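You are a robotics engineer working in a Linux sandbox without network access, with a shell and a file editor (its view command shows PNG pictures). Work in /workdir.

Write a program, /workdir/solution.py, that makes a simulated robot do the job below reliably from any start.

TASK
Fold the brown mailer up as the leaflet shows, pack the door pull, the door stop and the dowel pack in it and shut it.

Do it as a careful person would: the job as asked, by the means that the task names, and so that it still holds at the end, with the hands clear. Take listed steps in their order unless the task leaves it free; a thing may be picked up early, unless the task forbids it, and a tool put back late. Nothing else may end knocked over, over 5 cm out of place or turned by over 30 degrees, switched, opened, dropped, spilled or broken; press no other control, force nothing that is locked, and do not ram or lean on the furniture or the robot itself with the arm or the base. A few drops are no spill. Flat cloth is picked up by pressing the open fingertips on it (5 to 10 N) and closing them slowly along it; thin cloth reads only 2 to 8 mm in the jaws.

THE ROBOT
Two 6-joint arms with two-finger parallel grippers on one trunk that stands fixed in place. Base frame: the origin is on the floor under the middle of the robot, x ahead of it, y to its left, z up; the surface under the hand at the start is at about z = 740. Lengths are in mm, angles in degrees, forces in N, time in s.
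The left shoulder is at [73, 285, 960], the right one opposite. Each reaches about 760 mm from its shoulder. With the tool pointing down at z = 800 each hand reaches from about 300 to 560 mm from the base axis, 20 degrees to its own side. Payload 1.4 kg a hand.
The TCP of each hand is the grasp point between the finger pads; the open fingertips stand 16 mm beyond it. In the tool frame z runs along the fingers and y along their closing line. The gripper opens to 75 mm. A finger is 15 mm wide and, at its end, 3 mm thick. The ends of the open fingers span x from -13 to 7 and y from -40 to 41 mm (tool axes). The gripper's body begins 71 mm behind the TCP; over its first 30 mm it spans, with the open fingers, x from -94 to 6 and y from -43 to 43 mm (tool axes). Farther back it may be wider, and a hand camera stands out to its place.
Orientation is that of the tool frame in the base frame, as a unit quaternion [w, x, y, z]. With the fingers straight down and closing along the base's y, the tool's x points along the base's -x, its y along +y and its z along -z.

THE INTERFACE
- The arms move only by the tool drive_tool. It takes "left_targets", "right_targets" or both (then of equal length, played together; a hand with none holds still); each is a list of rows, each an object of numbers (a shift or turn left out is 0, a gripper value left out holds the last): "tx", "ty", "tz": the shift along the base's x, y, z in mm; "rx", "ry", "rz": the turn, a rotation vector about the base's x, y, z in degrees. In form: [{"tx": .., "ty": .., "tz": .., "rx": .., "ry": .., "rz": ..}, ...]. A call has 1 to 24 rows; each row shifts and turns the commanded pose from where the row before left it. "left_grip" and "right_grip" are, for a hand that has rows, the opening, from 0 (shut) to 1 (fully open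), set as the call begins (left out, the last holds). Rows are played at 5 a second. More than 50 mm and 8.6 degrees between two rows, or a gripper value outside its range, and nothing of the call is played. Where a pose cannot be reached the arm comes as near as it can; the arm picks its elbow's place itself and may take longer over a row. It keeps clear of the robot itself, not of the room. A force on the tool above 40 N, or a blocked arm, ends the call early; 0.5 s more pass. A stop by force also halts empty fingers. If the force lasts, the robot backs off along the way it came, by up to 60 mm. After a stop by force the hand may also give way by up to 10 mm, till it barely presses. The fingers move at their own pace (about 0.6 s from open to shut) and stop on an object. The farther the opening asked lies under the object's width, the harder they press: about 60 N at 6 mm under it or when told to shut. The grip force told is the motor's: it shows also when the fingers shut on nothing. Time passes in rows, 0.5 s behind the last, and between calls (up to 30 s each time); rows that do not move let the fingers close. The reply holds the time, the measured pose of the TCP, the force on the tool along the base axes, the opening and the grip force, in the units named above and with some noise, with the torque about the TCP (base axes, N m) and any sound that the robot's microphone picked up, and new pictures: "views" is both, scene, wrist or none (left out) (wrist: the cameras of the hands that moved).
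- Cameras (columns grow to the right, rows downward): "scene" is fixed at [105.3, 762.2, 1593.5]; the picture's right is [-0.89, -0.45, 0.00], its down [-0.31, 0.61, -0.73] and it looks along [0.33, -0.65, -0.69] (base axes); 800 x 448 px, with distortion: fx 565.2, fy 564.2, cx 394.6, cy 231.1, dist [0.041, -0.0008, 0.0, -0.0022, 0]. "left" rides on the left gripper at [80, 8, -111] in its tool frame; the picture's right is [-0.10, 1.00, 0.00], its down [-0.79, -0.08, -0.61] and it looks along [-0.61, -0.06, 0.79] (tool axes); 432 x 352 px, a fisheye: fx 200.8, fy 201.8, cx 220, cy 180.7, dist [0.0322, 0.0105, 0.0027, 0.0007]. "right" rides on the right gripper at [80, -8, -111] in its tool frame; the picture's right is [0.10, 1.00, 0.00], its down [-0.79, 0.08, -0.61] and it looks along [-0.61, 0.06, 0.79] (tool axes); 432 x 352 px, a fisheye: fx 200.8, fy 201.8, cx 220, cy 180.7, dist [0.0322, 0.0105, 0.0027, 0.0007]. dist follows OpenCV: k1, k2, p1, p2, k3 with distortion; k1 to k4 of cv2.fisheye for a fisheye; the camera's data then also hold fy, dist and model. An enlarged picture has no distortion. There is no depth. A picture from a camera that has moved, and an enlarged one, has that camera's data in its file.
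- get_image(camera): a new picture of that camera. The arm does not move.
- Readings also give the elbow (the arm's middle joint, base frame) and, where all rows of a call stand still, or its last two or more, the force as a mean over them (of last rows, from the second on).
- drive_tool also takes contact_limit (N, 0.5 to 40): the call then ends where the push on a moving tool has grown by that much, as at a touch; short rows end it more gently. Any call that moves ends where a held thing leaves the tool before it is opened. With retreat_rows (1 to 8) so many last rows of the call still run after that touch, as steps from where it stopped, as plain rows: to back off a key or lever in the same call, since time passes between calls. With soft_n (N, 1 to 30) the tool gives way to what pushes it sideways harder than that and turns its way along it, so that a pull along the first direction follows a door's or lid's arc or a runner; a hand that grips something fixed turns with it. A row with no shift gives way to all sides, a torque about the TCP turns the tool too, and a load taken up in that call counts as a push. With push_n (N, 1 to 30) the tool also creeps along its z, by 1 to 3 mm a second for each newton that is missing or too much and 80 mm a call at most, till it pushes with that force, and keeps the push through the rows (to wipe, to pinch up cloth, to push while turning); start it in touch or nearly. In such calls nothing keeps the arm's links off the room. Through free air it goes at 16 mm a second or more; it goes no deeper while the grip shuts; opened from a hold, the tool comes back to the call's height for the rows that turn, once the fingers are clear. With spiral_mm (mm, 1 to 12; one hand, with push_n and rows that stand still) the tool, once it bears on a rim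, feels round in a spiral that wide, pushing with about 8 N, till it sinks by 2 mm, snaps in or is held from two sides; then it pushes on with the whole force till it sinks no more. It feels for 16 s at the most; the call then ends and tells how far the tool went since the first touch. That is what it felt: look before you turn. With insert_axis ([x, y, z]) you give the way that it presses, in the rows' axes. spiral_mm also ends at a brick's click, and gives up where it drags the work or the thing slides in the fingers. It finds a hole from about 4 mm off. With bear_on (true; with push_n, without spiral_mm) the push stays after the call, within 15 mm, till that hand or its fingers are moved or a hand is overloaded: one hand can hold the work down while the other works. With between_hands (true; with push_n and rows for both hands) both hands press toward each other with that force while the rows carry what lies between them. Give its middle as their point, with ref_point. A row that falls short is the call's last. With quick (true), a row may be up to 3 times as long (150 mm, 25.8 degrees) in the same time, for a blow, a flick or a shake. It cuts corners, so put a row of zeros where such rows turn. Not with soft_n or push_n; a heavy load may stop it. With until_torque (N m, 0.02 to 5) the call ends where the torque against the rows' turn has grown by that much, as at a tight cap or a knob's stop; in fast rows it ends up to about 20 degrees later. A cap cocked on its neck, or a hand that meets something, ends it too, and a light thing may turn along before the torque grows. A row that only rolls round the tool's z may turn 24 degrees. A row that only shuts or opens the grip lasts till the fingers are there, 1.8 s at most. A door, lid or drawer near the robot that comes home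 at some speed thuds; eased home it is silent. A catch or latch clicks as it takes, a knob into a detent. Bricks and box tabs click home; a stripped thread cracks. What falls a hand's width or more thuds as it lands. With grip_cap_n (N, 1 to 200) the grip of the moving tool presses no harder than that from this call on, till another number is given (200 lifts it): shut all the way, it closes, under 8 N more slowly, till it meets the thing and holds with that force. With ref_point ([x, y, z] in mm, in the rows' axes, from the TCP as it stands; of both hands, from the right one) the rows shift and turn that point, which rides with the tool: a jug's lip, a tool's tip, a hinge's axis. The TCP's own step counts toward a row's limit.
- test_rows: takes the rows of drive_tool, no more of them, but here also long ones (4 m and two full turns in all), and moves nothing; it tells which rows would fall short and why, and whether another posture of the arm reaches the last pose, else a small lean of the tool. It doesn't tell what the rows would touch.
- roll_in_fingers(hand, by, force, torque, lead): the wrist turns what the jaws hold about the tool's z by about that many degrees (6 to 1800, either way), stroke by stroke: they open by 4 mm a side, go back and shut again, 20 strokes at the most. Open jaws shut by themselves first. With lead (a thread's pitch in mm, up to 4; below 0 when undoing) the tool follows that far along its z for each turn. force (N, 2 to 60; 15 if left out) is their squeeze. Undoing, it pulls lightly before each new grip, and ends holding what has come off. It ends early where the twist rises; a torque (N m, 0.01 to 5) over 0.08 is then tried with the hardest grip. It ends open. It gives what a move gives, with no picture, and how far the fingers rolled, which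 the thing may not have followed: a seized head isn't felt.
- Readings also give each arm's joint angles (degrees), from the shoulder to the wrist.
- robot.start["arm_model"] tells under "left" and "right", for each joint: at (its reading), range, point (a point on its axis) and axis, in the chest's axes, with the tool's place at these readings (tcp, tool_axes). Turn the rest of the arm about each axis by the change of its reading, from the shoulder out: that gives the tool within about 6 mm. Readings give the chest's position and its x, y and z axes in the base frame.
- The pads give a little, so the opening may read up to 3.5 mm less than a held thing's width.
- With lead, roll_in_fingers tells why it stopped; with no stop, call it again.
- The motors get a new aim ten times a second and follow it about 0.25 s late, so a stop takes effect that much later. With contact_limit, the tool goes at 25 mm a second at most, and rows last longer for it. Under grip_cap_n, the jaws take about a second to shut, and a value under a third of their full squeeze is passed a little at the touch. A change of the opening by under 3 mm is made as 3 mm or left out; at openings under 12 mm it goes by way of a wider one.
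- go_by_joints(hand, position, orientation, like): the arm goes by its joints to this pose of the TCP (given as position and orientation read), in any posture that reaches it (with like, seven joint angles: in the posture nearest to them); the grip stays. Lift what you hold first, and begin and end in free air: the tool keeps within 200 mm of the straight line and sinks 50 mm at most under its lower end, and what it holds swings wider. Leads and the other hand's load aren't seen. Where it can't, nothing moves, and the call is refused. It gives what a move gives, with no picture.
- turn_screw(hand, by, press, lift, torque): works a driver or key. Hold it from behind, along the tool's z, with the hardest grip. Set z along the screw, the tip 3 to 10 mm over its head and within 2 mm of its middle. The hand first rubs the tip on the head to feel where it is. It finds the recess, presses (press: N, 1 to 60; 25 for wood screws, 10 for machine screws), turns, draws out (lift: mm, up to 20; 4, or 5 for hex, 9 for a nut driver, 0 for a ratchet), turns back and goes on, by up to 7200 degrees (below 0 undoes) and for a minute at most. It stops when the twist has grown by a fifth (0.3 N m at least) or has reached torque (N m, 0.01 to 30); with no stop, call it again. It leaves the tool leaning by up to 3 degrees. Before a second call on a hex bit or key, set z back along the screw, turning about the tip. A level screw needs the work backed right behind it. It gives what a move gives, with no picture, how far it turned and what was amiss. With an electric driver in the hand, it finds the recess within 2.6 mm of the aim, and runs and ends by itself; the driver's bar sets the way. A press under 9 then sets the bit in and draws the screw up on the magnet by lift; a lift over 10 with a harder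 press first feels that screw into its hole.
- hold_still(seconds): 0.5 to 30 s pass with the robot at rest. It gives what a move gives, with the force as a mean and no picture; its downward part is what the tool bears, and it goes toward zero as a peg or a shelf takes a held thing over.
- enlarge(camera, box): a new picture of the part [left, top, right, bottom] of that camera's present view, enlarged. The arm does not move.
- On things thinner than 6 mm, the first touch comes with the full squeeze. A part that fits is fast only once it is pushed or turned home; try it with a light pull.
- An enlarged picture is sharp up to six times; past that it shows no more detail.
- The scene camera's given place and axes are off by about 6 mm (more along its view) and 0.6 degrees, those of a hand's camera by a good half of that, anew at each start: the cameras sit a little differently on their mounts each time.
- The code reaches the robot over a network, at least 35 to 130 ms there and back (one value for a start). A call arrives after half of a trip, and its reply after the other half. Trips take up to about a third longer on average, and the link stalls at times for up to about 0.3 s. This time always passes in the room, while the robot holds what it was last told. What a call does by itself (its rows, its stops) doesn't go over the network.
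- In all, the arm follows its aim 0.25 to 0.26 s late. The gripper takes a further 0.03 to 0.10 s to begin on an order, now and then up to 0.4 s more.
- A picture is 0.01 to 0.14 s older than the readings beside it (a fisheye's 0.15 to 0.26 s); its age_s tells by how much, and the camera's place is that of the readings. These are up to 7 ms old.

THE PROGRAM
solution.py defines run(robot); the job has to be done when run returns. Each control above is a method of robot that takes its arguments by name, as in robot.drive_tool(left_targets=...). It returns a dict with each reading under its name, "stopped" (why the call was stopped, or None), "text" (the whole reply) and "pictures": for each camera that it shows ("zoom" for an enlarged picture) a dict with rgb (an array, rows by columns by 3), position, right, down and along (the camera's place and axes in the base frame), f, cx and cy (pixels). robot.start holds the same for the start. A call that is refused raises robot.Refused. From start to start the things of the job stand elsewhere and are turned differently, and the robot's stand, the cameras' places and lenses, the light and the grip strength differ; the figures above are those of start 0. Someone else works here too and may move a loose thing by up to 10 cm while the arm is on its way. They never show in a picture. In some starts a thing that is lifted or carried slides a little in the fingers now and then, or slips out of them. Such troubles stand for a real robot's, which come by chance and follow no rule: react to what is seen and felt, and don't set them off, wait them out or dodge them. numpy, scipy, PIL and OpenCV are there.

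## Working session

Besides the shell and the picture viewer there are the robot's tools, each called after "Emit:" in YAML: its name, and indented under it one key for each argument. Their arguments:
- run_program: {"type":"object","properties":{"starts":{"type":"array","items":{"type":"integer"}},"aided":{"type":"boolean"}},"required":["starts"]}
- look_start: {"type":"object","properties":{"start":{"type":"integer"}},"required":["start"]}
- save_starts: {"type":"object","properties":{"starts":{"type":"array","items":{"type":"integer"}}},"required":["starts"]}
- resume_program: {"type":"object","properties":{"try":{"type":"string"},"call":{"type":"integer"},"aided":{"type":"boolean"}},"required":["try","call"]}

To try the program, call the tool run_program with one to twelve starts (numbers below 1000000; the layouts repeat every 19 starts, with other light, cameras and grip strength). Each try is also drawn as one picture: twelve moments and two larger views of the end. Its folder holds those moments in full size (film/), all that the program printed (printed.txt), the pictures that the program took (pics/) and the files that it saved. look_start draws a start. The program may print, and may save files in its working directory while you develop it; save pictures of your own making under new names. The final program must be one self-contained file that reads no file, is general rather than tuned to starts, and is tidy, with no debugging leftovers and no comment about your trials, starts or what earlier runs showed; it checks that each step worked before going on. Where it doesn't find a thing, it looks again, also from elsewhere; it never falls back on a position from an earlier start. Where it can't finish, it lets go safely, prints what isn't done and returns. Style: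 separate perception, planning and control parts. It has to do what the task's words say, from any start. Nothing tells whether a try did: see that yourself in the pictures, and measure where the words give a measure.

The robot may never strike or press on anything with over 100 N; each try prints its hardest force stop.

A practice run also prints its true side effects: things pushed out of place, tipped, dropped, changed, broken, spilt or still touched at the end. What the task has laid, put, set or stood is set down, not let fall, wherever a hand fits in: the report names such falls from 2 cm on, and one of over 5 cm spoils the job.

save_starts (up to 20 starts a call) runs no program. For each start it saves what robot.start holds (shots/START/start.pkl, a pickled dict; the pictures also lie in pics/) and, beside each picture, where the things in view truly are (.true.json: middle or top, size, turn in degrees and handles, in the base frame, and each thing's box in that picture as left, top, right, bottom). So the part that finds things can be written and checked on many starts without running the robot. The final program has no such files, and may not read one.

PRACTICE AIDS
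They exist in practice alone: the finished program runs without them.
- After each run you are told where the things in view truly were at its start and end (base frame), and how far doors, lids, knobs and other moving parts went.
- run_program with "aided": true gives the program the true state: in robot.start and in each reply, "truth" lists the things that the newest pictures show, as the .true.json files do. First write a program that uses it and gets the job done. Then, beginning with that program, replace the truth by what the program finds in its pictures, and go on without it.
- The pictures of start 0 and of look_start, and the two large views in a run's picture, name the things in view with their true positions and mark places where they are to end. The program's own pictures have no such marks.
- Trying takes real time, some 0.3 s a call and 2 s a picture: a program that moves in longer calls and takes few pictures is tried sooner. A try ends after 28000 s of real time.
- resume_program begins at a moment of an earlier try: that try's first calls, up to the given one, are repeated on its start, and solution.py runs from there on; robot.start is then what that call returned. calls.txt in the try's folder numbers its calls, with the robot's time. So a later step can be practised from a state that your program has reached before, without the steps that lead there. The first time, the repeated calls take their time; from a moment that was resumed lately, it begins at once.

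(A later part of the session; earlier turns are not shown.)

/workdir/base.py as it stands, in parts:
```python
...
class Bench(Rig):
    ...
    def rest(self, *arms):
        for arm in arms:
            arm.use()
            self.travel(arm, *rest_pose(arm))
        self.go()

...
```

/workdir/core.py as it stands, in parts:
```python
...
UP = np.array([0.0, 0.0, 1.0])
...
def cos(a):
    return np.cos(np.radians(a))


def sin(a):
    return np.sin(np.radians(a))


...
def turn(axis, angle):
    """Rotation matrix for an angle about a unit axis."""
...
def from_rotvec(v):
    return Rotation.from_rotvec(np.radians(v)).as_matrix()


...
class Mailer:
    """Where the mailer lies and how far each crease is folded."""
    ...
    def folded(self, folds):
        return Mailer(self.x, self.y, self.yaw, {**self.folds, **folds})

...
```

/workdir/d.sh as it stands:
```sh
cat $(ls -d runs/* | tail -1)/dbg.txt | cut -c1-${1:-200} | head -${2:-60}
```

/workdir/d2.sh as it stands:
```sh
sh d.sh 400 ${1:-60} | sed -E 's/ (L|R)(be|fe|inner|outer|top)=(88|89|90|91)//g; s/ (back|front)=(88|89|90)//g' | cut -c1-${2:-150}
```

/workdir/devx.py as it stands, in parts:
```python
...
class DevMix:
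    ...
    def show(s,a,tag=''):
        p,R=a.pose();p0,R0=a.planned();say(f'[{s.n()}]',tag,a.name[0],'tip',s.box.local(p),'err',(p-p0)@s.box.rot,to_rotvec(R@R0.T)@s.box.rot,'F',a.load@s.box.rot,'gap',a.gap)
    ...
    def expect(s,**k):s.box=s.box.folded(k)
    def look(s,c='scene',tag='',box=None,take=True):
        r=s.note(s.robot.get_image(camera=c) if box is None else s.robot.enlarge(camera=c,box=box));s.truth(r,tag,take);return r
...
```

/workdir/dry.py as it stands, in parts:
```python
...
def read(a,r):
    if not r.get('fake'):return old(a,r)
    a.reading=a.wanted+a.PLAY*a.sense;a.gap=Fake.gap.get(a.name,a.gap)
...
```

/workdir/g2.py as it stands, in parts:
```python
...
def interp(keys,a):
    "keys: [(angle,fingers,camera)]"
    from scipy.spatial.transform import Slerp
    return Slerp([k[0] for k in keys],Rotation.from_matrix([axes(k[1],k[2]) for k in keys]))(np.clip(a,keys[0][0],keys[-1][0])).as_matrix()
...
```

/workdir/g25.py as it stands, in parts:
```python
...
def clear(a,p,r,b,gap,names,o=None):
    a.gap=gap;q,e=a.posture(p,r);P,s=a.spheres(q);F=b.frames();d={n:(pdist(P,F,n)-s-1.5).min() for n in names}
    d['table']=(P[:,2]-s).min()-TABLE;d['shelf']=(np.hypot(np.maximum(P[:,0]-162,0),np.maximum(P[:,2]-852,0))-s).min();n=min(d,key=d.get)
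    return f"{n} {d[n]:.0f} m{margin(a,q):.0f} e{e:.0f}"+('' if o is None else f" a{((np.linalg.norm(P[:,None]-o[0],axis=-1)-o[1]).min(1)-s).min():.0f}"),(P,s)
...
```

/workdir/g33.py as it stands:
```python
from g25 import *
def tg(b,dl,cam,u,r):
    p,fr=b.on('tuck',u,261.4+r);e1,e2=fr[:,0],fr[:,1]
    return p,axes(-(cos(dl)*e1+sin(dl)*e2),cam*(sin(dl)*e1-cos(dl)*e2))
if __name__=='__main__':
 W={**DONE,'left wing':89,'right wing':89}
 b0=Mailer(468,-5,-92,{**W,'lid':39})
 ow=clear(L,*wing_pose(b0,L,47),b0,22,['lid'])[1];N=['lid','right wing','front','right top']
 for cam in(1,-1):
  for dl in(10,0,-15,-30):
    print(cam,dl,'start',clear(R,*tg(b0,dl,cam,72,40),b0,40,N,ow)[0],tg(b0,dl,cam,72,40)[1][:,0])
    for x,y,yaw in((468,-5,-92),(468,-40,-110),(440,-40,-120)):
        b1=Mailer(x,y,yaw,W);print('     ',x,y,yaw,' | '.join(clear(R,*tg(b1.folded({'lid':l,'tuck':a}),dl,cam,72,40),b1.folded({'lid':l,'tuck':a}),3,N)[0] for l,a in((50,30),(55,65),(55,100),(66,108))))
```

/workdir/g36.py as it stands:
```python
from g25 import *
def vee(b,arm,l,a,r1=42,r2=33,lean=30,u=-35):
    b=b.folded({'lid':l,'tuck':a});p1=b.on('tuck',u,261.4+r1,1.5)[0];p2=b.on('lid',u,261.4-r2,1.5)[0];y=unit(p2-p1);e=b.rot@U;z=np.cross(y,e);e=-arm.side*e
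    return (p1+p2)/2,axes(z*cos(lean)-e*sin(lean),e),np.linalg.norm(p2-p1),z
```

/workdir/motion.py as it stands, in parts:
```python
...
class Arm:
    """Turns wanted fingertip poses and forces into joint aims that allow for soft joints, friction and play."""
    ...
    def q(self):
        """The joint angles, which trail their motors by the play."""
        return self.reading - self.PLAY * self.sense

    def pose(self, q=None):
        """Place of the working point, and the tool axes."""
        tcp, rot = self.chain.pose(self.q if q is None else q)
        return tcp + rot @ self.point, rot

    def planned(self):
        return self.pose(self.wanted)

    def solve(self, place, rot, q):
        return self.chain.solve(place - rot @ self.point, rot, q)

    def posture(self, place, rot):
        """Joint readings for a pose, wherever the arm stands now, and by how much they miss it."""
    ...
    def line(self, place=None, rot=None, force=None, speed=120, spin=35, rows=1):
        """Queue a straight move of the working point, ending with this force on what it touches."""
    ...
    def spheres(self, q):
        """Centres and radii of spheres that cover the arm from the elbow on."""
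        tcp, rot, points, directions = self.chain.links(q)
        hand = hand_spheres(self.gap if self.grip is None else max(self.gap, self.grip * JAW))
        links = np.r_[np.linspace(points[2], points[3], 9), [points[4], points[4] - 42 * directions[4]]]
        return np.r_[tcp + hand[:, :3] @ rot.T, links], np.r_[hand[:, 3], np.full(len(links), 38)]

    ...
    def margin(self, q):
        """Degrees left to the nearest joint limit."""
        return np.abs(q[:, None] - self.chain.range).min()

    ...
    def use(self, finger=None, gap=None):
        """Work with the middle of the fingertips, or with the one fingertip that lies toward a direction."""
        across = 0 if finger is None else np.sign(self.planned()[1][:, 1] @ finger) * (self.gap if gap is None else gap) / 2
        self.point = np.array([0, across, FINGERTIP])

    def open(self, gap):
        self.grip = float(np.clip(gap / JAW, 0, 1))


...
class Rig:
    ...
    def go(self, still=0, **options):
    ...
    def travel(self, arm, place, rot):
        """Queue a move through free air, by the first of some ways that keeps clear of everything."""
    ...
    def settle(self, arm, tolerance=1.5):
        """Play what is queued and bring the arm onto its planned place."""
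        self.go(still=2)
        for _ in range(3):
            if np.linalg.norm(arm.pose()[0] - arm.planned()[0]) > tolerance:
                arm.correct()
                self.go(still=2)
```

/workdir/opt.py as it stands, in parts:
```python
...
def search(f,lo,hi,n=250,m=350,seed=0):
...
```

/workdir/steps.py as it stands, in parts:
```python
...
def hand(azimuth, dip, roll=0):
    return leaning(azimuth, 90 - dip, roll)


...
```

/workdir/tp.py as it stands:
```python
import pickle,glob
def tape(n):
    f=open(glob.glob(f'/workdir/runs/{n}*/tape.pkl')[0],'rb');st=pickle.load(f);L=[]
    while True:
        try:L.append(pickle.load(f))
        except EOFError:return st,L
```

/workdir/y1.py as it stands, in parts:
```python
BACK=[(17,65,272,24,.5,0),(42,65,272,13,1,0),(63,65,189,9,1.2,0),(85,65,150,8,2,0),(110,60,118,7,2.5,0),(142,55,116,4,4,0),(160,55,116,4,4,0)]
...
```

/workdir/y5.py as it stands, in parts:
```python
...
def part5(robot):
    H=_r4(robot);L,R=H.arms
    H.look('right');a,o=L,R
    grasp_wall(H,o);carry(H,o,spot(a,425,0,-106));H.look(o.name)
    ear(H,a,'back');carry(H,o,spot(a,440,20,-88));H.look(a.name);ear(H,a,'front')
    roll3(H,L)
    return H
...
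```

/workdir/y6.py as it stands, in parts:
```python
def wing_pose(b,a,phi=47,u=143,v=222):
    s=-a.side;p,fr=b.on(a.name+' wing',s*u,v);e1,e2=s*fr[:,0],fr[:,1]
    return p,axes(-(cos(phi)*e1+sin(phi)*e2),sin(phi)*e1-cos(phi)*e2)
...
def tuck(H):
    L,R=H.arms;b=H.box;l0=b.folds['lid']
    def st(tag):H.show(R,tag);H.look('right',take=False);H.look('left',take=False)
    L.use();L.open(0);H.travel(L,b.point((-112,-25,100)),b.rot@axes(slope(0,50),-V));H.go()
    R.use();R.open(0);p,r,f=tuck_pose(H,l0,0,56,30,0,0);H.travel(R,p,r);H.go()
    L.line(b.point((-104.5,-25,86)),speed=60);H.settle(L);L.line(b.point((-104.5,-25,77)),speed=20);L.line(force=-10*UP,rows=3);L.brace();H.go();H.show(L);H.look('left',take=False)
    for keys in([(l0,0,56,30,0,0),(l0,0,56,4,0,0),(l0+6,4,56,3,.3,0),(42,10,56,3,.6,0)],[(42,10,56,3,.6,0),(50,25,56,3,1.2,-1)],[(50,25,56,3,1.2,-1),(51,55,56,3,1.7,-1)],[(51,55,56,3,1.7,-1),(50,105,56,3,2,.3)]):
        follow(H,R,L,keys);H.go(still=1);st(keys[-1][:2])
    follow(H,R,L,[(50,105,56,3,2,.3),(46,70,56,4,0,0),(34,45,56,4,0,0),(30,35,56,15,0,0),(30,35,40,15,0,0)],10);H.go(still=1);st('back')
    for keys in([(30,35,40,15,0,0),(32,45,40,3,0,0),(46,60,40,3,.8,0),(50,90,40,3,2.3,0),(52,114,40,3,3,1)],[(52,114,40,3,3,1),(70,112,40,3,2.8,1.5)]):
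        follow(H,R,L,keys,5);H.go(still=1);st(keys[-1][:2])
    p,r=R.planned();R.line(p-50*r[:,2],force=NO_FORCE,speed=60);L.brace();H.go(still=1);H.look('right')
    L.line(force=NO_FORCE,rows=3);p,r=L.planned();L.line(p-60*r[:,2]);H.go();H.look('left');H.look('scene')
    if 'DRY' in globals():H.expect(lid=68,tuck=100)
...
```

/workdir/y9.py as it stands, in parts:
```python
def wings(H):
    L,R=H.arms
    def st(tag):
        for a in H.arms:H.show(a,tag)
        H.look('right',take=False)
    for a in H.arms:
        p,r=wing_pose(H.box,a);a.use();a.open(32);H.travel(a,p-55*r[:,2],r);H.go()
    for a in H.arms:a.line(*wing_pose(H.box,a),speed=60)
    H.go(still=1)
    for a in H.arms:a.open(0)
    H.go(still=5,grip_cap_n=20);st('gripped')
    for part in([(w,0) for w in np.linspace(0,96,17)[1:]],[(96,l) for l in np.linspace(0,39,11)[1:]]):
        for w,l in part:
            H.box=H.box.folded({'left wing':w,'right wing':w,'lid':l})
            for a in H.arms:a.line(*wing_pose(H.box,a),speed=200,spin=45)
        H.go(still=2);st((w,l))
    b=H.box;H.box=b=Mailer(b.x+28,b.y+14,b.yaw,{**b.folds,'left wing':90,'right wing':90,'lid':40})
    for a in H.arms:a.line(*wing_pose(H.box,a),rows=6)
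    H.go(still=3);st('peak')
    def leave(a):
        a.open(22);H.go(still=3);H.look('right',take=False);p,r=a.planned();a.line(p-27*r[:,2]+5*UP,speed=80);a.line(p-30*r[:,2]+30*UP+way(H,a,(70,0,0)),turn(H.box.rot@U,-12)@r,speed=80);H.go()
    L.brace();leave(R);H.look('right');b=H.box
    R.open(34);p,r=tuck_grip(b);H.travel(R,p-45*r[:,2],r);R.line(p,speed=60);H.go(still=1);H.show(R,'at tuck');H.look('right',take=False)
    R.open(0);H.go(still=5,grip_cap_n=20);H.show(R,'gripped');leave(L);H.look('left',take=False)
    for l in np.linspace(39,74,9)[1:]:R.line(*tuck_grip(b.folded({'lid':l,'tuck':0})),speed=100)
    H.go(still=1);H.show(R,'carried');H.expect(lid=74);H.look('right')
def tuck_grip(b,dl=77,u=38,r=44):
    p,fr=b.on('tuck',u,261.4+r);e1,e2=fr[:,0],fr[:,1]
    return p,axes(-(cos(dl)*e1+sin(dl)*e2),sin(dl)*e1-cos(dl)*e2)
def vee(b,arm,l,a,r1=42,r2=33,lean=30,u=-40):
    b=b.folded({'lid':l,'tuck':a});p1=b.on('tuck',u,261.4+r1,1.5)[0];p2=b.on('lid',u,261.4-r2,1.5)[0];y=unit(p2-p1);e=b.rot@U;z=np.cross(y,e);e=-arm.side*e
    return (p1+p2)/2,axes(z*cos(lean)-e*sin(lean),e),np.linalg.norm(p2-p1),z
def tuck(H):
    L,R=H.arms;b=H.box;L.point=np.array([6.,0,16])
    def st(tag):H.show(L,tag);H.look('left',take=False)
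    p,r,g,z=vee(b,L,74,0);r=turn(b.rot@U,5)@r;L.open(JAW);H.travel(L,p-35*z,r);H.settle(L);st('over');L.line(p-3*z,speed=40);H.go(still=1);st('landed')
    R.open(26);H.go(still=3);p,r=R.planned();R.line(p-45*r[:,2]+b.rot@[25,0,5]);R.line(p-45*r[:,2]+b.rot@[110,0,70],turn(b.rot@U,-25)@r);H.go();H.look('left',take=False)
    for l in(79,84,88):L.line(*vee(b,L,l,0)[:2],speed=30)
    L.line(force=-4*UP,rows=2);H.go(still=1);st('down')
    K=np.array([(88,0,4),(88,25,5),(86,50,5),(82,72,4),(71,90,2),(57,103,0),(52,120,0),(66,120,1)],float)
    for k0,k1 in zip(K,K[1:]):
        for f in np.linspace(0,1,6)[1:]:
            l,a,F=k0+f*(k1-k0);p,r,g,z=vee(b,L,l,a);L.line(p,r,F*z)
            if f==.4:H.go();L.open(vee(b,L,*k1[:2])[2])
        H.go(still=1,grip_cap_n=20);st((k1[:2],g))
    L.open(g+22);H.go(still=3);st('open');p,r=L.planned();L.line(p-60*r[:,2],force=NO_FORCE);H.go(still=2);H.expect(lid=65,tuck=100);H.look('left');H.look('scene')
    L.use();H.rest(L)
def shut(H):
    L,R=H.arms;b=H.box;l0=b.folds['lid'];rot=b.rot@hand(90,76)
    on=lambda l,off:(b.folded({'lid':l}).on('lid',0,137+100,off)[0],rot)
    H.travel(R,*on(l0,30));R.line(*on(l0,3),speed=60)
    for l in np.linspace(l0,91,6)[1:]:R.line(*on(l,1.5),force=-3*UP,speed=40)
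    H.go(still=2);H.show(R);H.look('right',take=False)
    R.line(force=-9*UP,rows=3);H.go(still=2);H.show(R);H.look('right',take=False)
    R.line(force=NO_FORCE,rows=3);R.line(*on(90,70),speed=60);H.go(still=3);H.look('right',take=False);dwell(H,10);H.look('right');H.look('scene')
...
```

```bash
cd /workdir
cat > g38.py <<'EOF'
import numpy as np
from scipy.optimize import linprog
c=lambda a:np.cos(np.radians(a));s=lambda a:np.sin(np.radians(a))
def el(p):return np.interp(p,[0,17.5,33.5,61,143],[0,16,24,34,69])
def cr(a,b):return a[0]*b[1]-a[1]*b[0]
def need(l,a,r1,r2,W,band=11,peak=None):
    # x forward, z up, origin lid hinge
    Mt=3.3*(el(a)+band);Mhi=3.4*(el(l)+band)+50;Mlo=3.4*el(l)-50
    e=np.array([s(l),c(l)]);t=np.array([s(l+a),c(l+a)]);ne=np.array([-c(l),s(l)]);nt=np.array([-c(l+a),s(l+a)]);A=124.4*e
    P=[A+r1*t,A-r2*e];cols=[(P[0],-nt),(P[0],-t),(P[1],-ne),(P[1],e)]
    for mu in np.arange(0,2.01,.05):
        ml=[-cr(p,f) for p,f in cols];fx=np.array([f[0] for p,f in cols]);fz=np.array([f[1] for p,f in cols])
        tip=np.array([-cr(p-[129,-74],f) for p,f in cols]);bk=np.array([cr(p-[-1,-74],f) for p,f in cols])
        Aub=[[-mu,1,0,0],[-mu,-1,0,0],[0,0,-mu,1],[0,0,-mu,-1],ml,-np.array(ml),fx+.55*fz,-fx+.55*fz,tip,bk]
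        r=linprog([0,0,1,0],Aub,[0,0,0,0,Mhi,-Mlo,.55*W,.55*W,W*64,W*64],[[r1,0,0,0]],[Mt],[(0,None),(None,None),(0,None),(None,None)])
        if r.status==0:return mu
    return 9
for W in(.8,1.55):
  for r1,r2 in((45,35),(58,25),(40,45)):
    print(W,r1,r2)
    for l in(32,40,50,60):print('  l',l,' '.join(f'{a}:{need(l,a,r1,r2,W):.2f}' for a in(30,45,60,75,90,105,120)))
EOF
python3 g38.py
```

```text
0.8 45 35
  l 32 30:1.40 45:0.90 60:0.55 75:0.30 90:0.10 105:0.00 120:0.00
  l 40 30:1.30 45:0.85 60:0.60 75:0.45 90:0.30 105:0.20 120:0.05
  l 50 30:1.75 45:1.15 60:0.85 75:0.65 90:0.50 105:0.35 120:0.20
  l 60 30:1.95 45:1.35 60:0.95 75:0.75 90:0.55 105:0.40 120:0.30
0.8 58 25
  l 32 30:1.25 45:0.85 60:0.55 75:0.30 90:0.10 105:0.05 120:0.00
  l 40 30:1.20 45:0.80 60:0.50 75:0.40 90:0.35 105:0.30 120:0.20
  l 50 30:1.10 45:1.00 60:0.80 75:0.65 90:0.55 105:0.45 120:0.30
  l 60 30:1.70 45:1.25 60:0.95 75:0.75 90:0.60 105:0.50 120:0.35
0.8 40 45
  l 32 30:1.40 45:0.90 60:0.55 75:0.30 90:0.10 105:0.00 120:0.00
  l 40 30:1.35 45:0.90 60:0.60 75:0.45 90:0.25 105:0.10 120:0.00
  l 50 30:1.80 45:1.15 60:0.80 75:0.60 90:0.40 105:0.25 120:0.10
  l 60 30:1.95 45:1.30 60:0.90 75:0.70 90:0.50 105:0.35 120:0.20
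1.55 45 35
  l 32 30:1.40 45:0.90 60:0.55 75:0.30 90:0.05 105:0.00 120:0.00
  l 40 30:1.30 45:0.85 60:0.50 75:0.25 90:0.15 105:0.05 120:0.00
  l 50 30:1.25 45:0.90 60:0.65 75:0.50 90:0.35 105:0.25 120:0.10
  l 60 30:1.75 45:1.15 60:0.85 75:0.65 90:0.50 105:0.35 120:0.20
1.55 58 25
  l 32 30:1.25 45:0.85 60:0.55 75:0.30 90:0.10 105:0.00 120:0.00
  l 40 30:1.20 45:0.80 60:0.50 75:0.25 90:0.05 105:0.05 120:0.00
  l 50 30:1.10 45:0.70 60:0.45 75:0.40 90:0.35 105:0.30 120:0.20
  l 60 30:0.95 45:0.85 60:0.75 75:0.60 90:0.50 105:0.40 120:0.30
1.55 40 45
  l 32 30:1.40 45:0.90 60:0.55 75:0.30 90:0.05 105:0.00 120:0.00
  l 40 30:1.35 45:0.85 60:0.55 75:0.30 90:0.15 105:0.00 120:0.00
  l 50 30:1.50 45:1.00 60:0.70 75:0.50 90:0.30 105:0.15 120:0.05
  l 60 30:1.80 45:1.15 60:0.80 75:0.60 90:0.45 105:0.30 120:0.15
```

```bash
cd /workdir && cat > g37.py <<'EOF'
from g33 import *
from g36 import vee
W={**DONE,'left wing':89,'right wing':89}
for x,y,yaw in((468,-5,-92),(445,-5,-92),(445,30,-85)):
  b0=Mailer(x,y,yaw,{**W,'lid':37})
  for a in(56,63,70):
    b=b0.folded({'tuck':a});c,o=clear(R,*tg(b,77,1,38,44),b,20,['front','right top','right wing','right outer']);p,r=tg(b,77,1,38,44)
    print(x,y,yaw,a,'R',c,'exit',clear(R,p-30*r[:,2],r,b,20,['front'])[0])
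    for lean in(30,40):print('     L',lean,' | '.join(clear(L,*vee(b0,L,l,aa,52,27,lean,-45)[:2],b0.folded({'lid':l,'tuck':aa}),g,['front','left top'],oo)[0].split(' ',2)[2] for l,aa,g,oo in((37,a,75,o),(42,90,60,None),(48,120,45,None),(66,120,45,None))))
EOF
python3 g37.py
```

```text
468 -5 -92 56 R shelf 37 m0 e12 exit shelf 38 m0 e16
     L 30 91 m0 e0 a52 | m55 e0 | m26 e0 | m12 e0
     L 40 90 m12 e0 a53 | m54 e0 | m23 e0 | m9 e0
468 -5 -92 63 R shelf 35 m0 e36 exit shelf 32 m0 e41
     L 30 91 m12 e0 a45 | m55 e0 | m26 e0 | m12 e0
     L 40 90 m22 e0 a46 | m54 e0 | m23 e0 | m9 e0
468 -5 -92 70 R shelf 33 m0 e60 exit shelf 25 m0 e66
     L 30 m21 e0 a35 | m55 e0 | m26 e0 | m12 e0
     L 40 m30 e0 a38 | m54 e0 | m23 e0 | m9 e0
445 -5 -92 56 R shelf 36 m0 e14 exit shelf 36 m0 e17
     L 30 91 m8 e0 a52 | m55 e0 | m22 e0 | m8 e0
     L 40 90 m18 e0 a52 | m48 e0 | m18 e0 | m5 e0
445 -5 -92 63 R shelf 33 m0 e38 exit shelf 31 m0 e42
     L 30 91 m17 e0 a45 | m55 e0 | m22 e0 | m8 e0
     L 40 90 m27 e0 a46 | m48 e0 | m18 e0 | m5 e0
445 -5 -92 70 R shelf 29 m0 e62 exit shelf 27 m0 e67
     L 30 m26 e0 a35 | m55 e0 | m22 e0 | m8 e0
     L 40 m35 e0 a39 | m48 e0 | m18 e0 | m5 e0
445 30 -85 56 R shelf 35 m0 e13 exit shelf 39 m0 e17
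     L 30 91 m16 e0 a52 | m48 e0 | m17 e0 | m4 e0
     L 40 90 m26 e0 a52 | m41 e0 | m12 e0 | m1 e0
445 30 -85 63 R shelf 32 m0 e37 exit shelf 34 m0 e43
     L 30 91 m24 e0 a44 | m48 e0 | m17 e0 | m4 e0
     L 40 90 m34 e0 a46 | m41 e0 | m12 e0 | m1 e0
445 30 -85 70 R shelf 29 m0 e61 exit shelf 27 m0 e67
     L 30 m32 e0 a33 | m48 e0 | m17 e0 | m4 e0
     L 40 m41 e0 a37 | m41 e0 | m12 e0 | m1 e0
```

```bash
cd /workdir && cat > g37.py <<'EOF'
from g33 import *
from g36 import vee
W={**DONE,'left wing':89,'right wing':89}
def ev(a,p,r,b,gap,o=None):
    a.gap=gap;q,e=a.posture(p,r);P,s=a.spheres(q);sh=(np.hypot(np.maximum(P[:,0]-162,0),np.maximum(P[:,2]-852,0))-s).min()
    m=min(margin(a,q)-e/2,sh-10)
    if o is not None:m=min(m,((np.linalg.norm(P[:,None]-o[0],axis=-1)-o[1]).min(1)-s).min()-28)
    return m,(P,s)
def f(X,v=False):
    x,y,yaw,dl,ur,lean,ul=X;b0=Mailer(x,y,yaw,{**W,'lid':38});S=[]
    p,r=wing_pose(b0,L,47);m,ow=ev(L,p,r,b0,22);S+=[m,ev(L,p-27*r[:,2],r,b0,22)[0]+3]
    p,r=wing_pose(b0,R,47);S+=[ev(R,p-27*r[:,2],r,b0,22)[0]+3]
    S.append(ev(R,*tg(b0,dl,1,ur,44),b0,34,ow)[0])
    b=b0.folded({'tuck':56});p,r=tg(b,dl,1,ur,46);m,o=ev(R,p,r,b,20);S+=[m,ev(R,p-26*r[:,2],r,b,20)[0]+3]
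    S.append(ev(L,*vee(b0,L,38,56,52,27,lean,ul)[:2],b,75,o)[0]);S.append(ev(L,*vee(b0,L,65,114,52,27,lean,ul)[:2],b,45)[0])
    if v:print(np.round(X),np.round(S))
    return min(S)+.05*np.mean(S)
f([468,-5,-92,77,38,40,-45],True)
for s,X in search(f,[440,-60,-110,65,20,25,-60],[540,90,-70,100,70,45,-25],60,240):f(X,True)
EOF
time python3 g37.py
```

```text
[468  -5 -92  77  38  40 -45] [10.  9.  9. 18. -8. -7. 15. 11.]
[524.  83. -85.  93.  59.  44. -49.] [10.  8. 29.  8.  7.  7.  8. 12.]
[529.  82. -84.  91.  53.  45. -50.] [12.  9. 28.  8.  7.  6. 11. 13.]
[510.  58. -92.  94.  61.  45. -25.] [10.  7. 27.  6.  5.  4.  4. 15.]
real	0m9.229s
user	0m9.287s
sys	0m0.039s
```

```bash
cd /workdir && python3 - <<'EOF'
s=open('y9.py').read()
s=s.replace('''    b=H.box;H.box=b=Mailer(b.x+28,b.y+14,b.yaw,{**b.folds,'left wing':90,'right wing':90,'lid':40})
    for a in H.arms:a.line(*wing_pose(H.box,a),rows=6)
''','''    b=H.box
    for f in np.linspace(0,1,13)[1:]:
        H.box=Mailer(b.x+f*(524-b.x),b.y+f*(80-b.y),b.yaw+f*(-85-b.yaw),{**b.folds,'left wing':96-6*f,'right wing':96-6*f,'lid':39+f})
        for a in H.arms:a.line(*wing_pose(H.box,a),rows=1)
''')
i=s.index("    for l in np.linspace(39,74,9)");j=s.index("def tuck_grip")
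s=s[:i]+'''    for a in np.linspace(0,56,9)[1:]:R.line(*tuck_grip(b.folded({'lid':38,'tuck':a})),speed=100)
    H.go(still=1);H.show(R,'folded');H.expect(lid=38,tuck=56);H.look('right')
'''+s[j:]
s=s.replace("dl=77,u=38,r=44","dl=92,u=57,r=46").replace("r1=42,r2=33,lean=30,u=-40","r1=52,r2=27,lean=42,u=-48")
i=s.index("    p,r,g,z=vee(b,L,74,0)");j=s.index("    for k0,k1 in zip(K,K[1:])")
s=s[:i]+'''    l0,a0=b.folds['lid'],b.folds['tuck'];p,r,g,z=vee(b,L,l0,a0);L.open(g);H.travel(L,p-35*z,r);H.settle(L);st('over');L.line(p-8*z,speed=50);L.line(p+z,speed=20);L.line(force=1.5*z,rows=1);H.go(still=1);st('landed')
    L.open(g-4);H.go(still=2,grip_cap_n=20);st('nipped')
    R.open(20);H.go(still=3);H.look('left',take=False);p,r=R.planned();R.line(p-28*r[:,2]+4*UP);R.line(p-32*r[:,2]+b.rot@[110,0,70],turn(b.rot@U,-25)@r);H.go();H.look('left',take=False)
    K=np.array([(l0,a0,1.5),(40,78,1.5),(42,98,1),(46,116,1),(56,116,1),(66,116,1)],float)
'''+s[j:]
open('y9.py','w').write(s)
EOF
sh b.sh y1.py y2.py y3.py y4.py y5.py y6.py y7.py y8.py y9.py 071_start13:267 && python3 dry.py; echo done
```

```text
   IK miss travel right 43.4 [511.8  78.9 884.9] [40.8 71.2 12.  75.3 98.2 30.2]
  File "/workdir/solution.py", line 1353, in run
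    H=part5(robot);H.look('right');wings(H);tuck(H);H.rest(H.right);H.right.open(16);H.right.point=np.array([0,0,16.]);shut(H)
                                                                                                                       ~~~~^^^
  File "/workdir/solution.py", line 1347, in shut
    H.travel(R,*on(l0,30));R.line(*on(l0,3),speed=60)
    ~~~~~~~~^^^^^^^^^^^^^^
  File "/workdir/solution.py", line 456, in travel
    raise Setback(f'the {arm.name} arm cannot reach there')
Setback: the right arm cannot reach there

done
```

```bash
cd /workdir && python3 - <<'EOF'
s=open('y9.py').read()
s=s.replace("L,R=H.arms;b=H.box;l0=b.folds['lid'];rot=b.rot@hand(90,76)","R,L=H.arms;b=H.box;l0=b.folds['lid'];rot=b.rot@hand(70,72)")
s=s.replace("    L.use();H.rest(L)\n","    L.use();L.open(0)\n").replace("H.rest(H.right);H.right.open(16);H.right.point=np.array([0,0,16.]);shut(H)","H.rest(H.right);shut(H)")
i=s.index("def shut");s=s[:i]+s[i:].replace("H.look('right'","H.look('left'")
open('y9.py','w').write(s.replace("part5(robot);H.look('left')","part5(robot);H.look('right')"))
EOF
sh b.sh y1.py y2.py y3.py y4.py y5.py y6.py y7.py y8.py y9.py 071_start13:267 && python3 dry.py; echo done
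```

```text
done
```

Emit:
resume_program:
  try: "071_start13"
  call: 267
  aided: true

```text
start 13: the program crashed; ended at 669 s after 27 calls; force stops 0; side effects: fittings flap is still touched; picture: runs/080_start13/film.png
truly, at the start (base frame, mm): brown mailer middle [391.0, -43.0, 741.0], turned -131.0 degrees; door pull middle [493.0, 400.0, 748.0], turned -93.0 degrees; brown mailer inside top [394.0, -46.0, 743.0], turned -131.0 degrees; door stop middle [296.0, -409.0, 748.0], turned -58.0 degrees; dowel pack middle [652.0, -384.0, 748.0], turned -60.0 degrees; brown mailer front wall middle [315.0, 23.0, 741.0], turned to 0.0 degrees (shut 90.0, open 0.0); brown mailer right front ear middle [228.0, -78.0, 741.0], turned to -0.0 degrees (shut 90.0, open 0.0); brown mailer right wall top middle [268.0, -182.0, 741.0], turned to 0.0 degrees (shut 90.0, open 0.0); brown mailer right outer wall middle [295.0, -152.0, 741.0], turned to 0.0 degrees (shut 90.0, open 0.0); brown mailer right inner wall middle [242.0, -211.0, 741.0], turned to 0.0 degrees (shut 90.0, open 0.0); brown mailer left front ear middle [405.0, 123.0, 741.0], turned to -0.0 degrees (shut 90.0, open 0.0); brown mailer right back ear middle [377.0, -209.0, 741.0], turned to 0.0 degrees (shut 90.0, open 0.0); brown mailer left outer wall middle [486.0, 66.0, 741.0], turned to 0.0 degrees (shut 90.0, open 0.0); brown mailer back wall middle [466.0, -109.0, 741.0], turned to -0.0 degrees (shut 90.0, open 0.0); brown mailer right lid wing middle [458.0, -268.0, 741.0], turned to 0.0 degrees (shut 90.0, open 0.0); brown mailer left wall top middle [513.0, 96.0, 741.0], turned to 0.0 degrees (shut 90.0, open 0.0)
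truly, at the end (base frame, mm): brown mailer middle [678.0, 101.0, 803.0], turned -83.0 degrees; door pull middle [493.0, 400.0, 748.0], turned -93.0 degrees; brown mailer inside top [679.0, 102.0, 808.0], turned -83.0 degrees; door stop middle [296.0, -409.0, 748.0], turned -58.0 degrees; dowel pack middle [652.0, -384.0, 748.0], turned -60.0 degrees; brown mailer tuck flap middle [482.0, 82.0, 897.0], turned to 3.9 degrees (shut 90.0, open 0.0); brown mailer right lid wing middle [586.0, -9.0, 870.0], turned to 81.7 degrees (shut 90.0, open 0.0); brown mailer lid middle [577.0, 93.0, 894.0], turned to 21.1 degrees (shut 90.0, open 0.0); brown mailer left lid wing middle [564.0, 192.0, 864.0], turned to 81.7 degrees (shut 90.0, open 0.0); brown mailer right wall top middle [625.0, -10.0, 838.0], turned to 90.6 degrees (shut 90.0, open 0.0); brown mailer left wall top middle [601.0, 199.0, 831.0], turned to 90.4 degrees (shut 90.0, open 0.0); brown mailer right inner wall middle [657.0, -3.0, 822.0], turned to 88.8 degrees (shut 90.0, open 0.0); brown mailer left outer wall middle [633.0, 206.0, 815.0], turned to 89.6 degrees (shut 90.0, open 0.0); brown mailer right outer wall middle [658.0, -10.0, 822.0], turned to 89.6 degrees (shut 90.0, open 0.0); brown mailer left inner wall middle [634.0, 199.0, 816.0], turned to 89.0 degrees (shut 90.0, open 0.0); brown mailer left front ear middle [620.0, 200.0, 783.0], turned to 89.6 degrees (shut 90.0, open 0.0)
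truly, parts that move: brown mailer front wall turns from 90 (shut) to 0 (open) degrees: 0 at the start, 0 to 90 on the way, 90 at the end; brown mailer right front ear turns from 90 (shut) to 0 (open) degrees: -0 at the start, -0 to 89.6 on the way, 89.6 at the end; brown mailer right wall top turns from 90 (shut) to 0 (open) degrees: 0 at the start, 0 to 90.7 on the way, 90.6 at the end; brown mailer right outer wall turns from 90 (shut) to 0 (open) degrees: 0 at the start, 0 to 89.6 on the way, 89.6 at the end; brown mailer right inner wall turns from 90 (shut) to 0 (open) degrees: 0 at the start, 0 to 88.8 on the way, 88.8 at the end; brown mailer left front ear turns from 90 (shut) to 0 (open) degrees: -0 at the start, -0 to 89.6 on the way, 89.6 at the end; brown mailer right back ear turns from 90 (shut) to 0 (open) degrees: 0 at the start, 0 to 0 on the way, 0 at the end; brown mailer left outer wall turns from 90 (shut) to 0 (open) degrees: 0 at the start, 0 to 89.6 on the way, 89.6 at the end
Traceback (most recent call last):
  File "solution.py", line 1378, in run
    def run(robot): _run(Tape(robot))
                    ~~~~^^^^^^^^^^^^^
  File "solution.py", line 1353, in run
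    H=part5(robot);H.look('right');wings(H);tuck(H);H.rest(H.right);shut(H)
                                            ~~~~^^^
  File "solution.py", line 1333, in tuck
    l0,a0=b.folds['lid'],b.folds['tuck'];p,r,g,z=vee(b,L,l0,a0);L.open(g);H.travel(L,p-35*z,r);H.settle(L);st('over');L.line(p-8*z,speed=50);L.line(p+z,speed=20);L.line(force=1.5*z,rows=1);H.go(still=1);st('landed')
                                                                          ~~~~~~~~^^^^^^^^^^^^
  File "solution.py", line 456, in travel
    raise Setback(f'the {arm.name} arm cannot reach there')
<run_path>.Setback: the left arm cannot reach there
```

```bash
cd /workdir && sh d2.sh 90 160 | tail -n +10
```

```text
[277] (96, np.float64(39.0)) l tip [-95.6 -23.9 107.5] err [-3.3 -0.3 -5.4] [-0.4  0.9  0.5] F [ 0.6 -0.5  3.1] gap 2.4
[277] (96, np.float64(39.0)) r tip [ 94.1 -23.2 111.1] err [ 1.8  0.4 -1.8] [ 0.4  0.2 -0.6] F [-1.4  0.   2. ] gap 2.5
[278]  TRUTH 442 -23 z742 yaw -92.5 tilt 0 Lwing=94 lid=38 Rwing=97
[279] peak l tip [-99.2 -24.  108.3] err [-2.1  0.4 -2.9] [-0.3  0.9  0.3] F [-0.9 -2.1  3.2] gap 2.4
[279] peak r tip [ 97.9 -22.1 114.3] err [0.8 2.4 3.1] [ 0.8  0.3 -0.8] F [ 1.8 -1.9  1.8] gap 2.5
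[280]  TRUTH 531 79 z744 yaw -84.5 tilt 1 Lwing=88 lid=38 Rwing=92
[282]  TRUTH 531 79 z743 yaw -84.5 tilt 1 Lwing=88 lid=38 Rwing=88
[284]  TRUTH 531 80 z744 yaw -84.5 tilt 2 Lwing=88 lid=38 Rwing=88
[286] at tuck r tip [ 56.7 -38.  208.5] err [-0.3 -0.6 -2.2] [-0.4 -0.1  0.2] F [-0.9  0.2  1.6] gap 34.5
[287]  TRUTH 532 80 z744 yaw -84.5 tilt 2 back=91 Lwing=88 lid=38 Rwing=88
[288] gripped r tip [ 55.8 -38.  206.3] err [-1.2 -0.6 -4.5] [-0.8 -0.3  0.9] F [ 0.3 -0.9  3.1] gap 2.4
[290]  TRUTH 525 81 z741 yaw -83.5 tilt 0 back=91 Lwing=88 lid=35 Rwing=88
[292]  TRUTH 525 81 z741 yaw -83.5 tilt 0 Lwing=88 lid=35 Rwing=88
[293] folded r tip [ 55.1 -57.6 158.1] err [ -1.9  -1.2 -12.7] [-2.1 -1.6 -0.1] F [ 2.1 -0.9  1.5] gap 2.4
[294]  TRUTH 678 98 z803 yaw -83.5 tilt 65 Lwing=82 lid=21 Rwing=82 tuck=4
   IK miss travel left 183.5 [721.5 151.5 956.4] [ -0.3  88.1  13.3 -11.3   2.   62.4]
```

```bash
cd /workdir
python3 - <<'EOF'
from tp import tape
from motion import *
np.set_printoptions(precision=2,suppress=True,linewidth=200)
st,L=tape('080')
A={h:Arm(h,st) for h in('left','right')};cmd={h:A[h].stated.pose(A[h].reading) for h in A};q={h:A[h].reading for h in A}
for n,(name,k,r) in enumerate(L,1):
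    if name!='drive_tool':continue
    for h in A:
        for row in k.get(h+'_targets',[]):
            p,R=cmd[h];cmd[h]=p+[row['tx'],row['ty'],row['tz']],from_rotvec([row['rx'],row['ry'],row['rz']])@R;q[h]=A[h].stated.solve(*cmd[h],q[h],steps=8)[0]
        A[h].read(r)
        if n>=269 and h+'_targets' in k:print(n,h,A[h].reading,'cmd-read',q[h]-A[h].reading)
EOF
```

```text
269 left [  7.2   46.78  48.49  81.73  48.6  -88.6 ] cmd-read [ 0.39  1.12  1.01 -0.59 -0.07  0.7 ]
270 right [  0.42  35.71  66.65  73.77  48.65 -87.08] cmd-read [ 0.23  0.55 -0.28 -0.32 -1.04 -0.64]
271 right [  1.31  36.11  66.54  73.76  47.94 -88.79] cmd-read [ 0.1   0.69 -0.73 -0.35 -1.12 -0.4 ]
272 left [ 12.04  45.69  60.45  67.04  48.62 -82.06] cmd-read [ 0.17 -1.73  0.58 -0.4   0.3   0.45]
272 right [  6.17  36.3   75.82  60.25  48.24 -82.21] cmd-read [ 0.19  0.81  0.66 -0.51  0.85  0.77]
273 left [ 12.08  45.6   60.62  66.74  48.66 -81.94] cmd-read [ 0.13 -1.64  0.41 -0.1   0.27  0.33]
273 right [  6.2   36.37  76.16  59.86  48.32 -82.02] cmd-read [ 0.16  0.73  0.33 -0.11  0.77  0.58]
275 left [ 37.41  20.65 102.57  22.11 115.89  27.98] cmd-read [ 0.31  1.19 -2.06  1.39  0.97  1.07]
275 right [ 33.92  15.44 108.86  21.89 117.55  29.96] cmd-read [ 0.38  0.86 -1.66  1.54  0.81  1.09]
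277 left [ 51.14  32.19 146.5  -73.86 141.91  11.87] cmd-read [ 0.41  0.23  0.77 -0.44  0.29 -0.23]
277 right [ 50.24  30.39 150.94 -75.69 147.11  13.88] cmd-read [ 0.37 -0.07  0.82  0.96  0.16 -0.41]
279 left [ 28.76  34.69 146.99 -81.94 124.4    2.1 ] cmd-read [-0.29  0.83 -0.87 -0.89 -1.15  0.01]
279 right [ 44.78  42.41 123.06 -66.41 129.99   2.8 ] cmd-read [-0.35  0.84 -0.47  1.39 -1.65 -0.32]
281 left [ 28.83  34.7  146.98 -82.03 124.4    1.97] cmd-read [-0.01 -0.44  0.02 -0.1  -0.34  0.65]
281 right [ 44.72  42.44 123.03 -65.99 128.86   2.77] cmd-read [-0.29  0.81 -0.44  0.97 -0.52 -0.3 ]
283 right [ 36.75  19.13 133.92 -42.88 119.99   7.76] cmd-read [-0.5  -1.84  1.02  3.4  -1.45  0.83]
285 right [ 50.59  33.67  64.99  50.1  117.68 -47.8 ] cmd-read [ 0.29  1.27 -1.82  2.23 -0.89 -1.34]
286 right [ 48.23  43.24  58.06  50.99 115.28 -57.24] cmd-read [-0.34  0.97  0.77 -0.84 -0.57 -0.35]
288 right [ 48.22  43.39  58.18  50.87 114.89 -57.88] cmd-read [-0.33  0.82  0.66 -0.72 -0.17  0.28]
289 left [ 28.78  34.72 146.95 -82.32 124.34   1.97] cmd-read [ 0.05 -0.45  0.05  0.19 -0.28  0.65]
291 left [ 16.83   4.35 155.22 -51.11 111.89   5.1 ] cmd-read [-0.38 -1.65 -1.3   4.06 -1.75 -0.41]
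293 right [ 57.42  54.45 110.72 -77.14 143.64 -96.27] cmd-read [ 0.02  0.45 -0.65 -3.67  0.38 -1.42]
```

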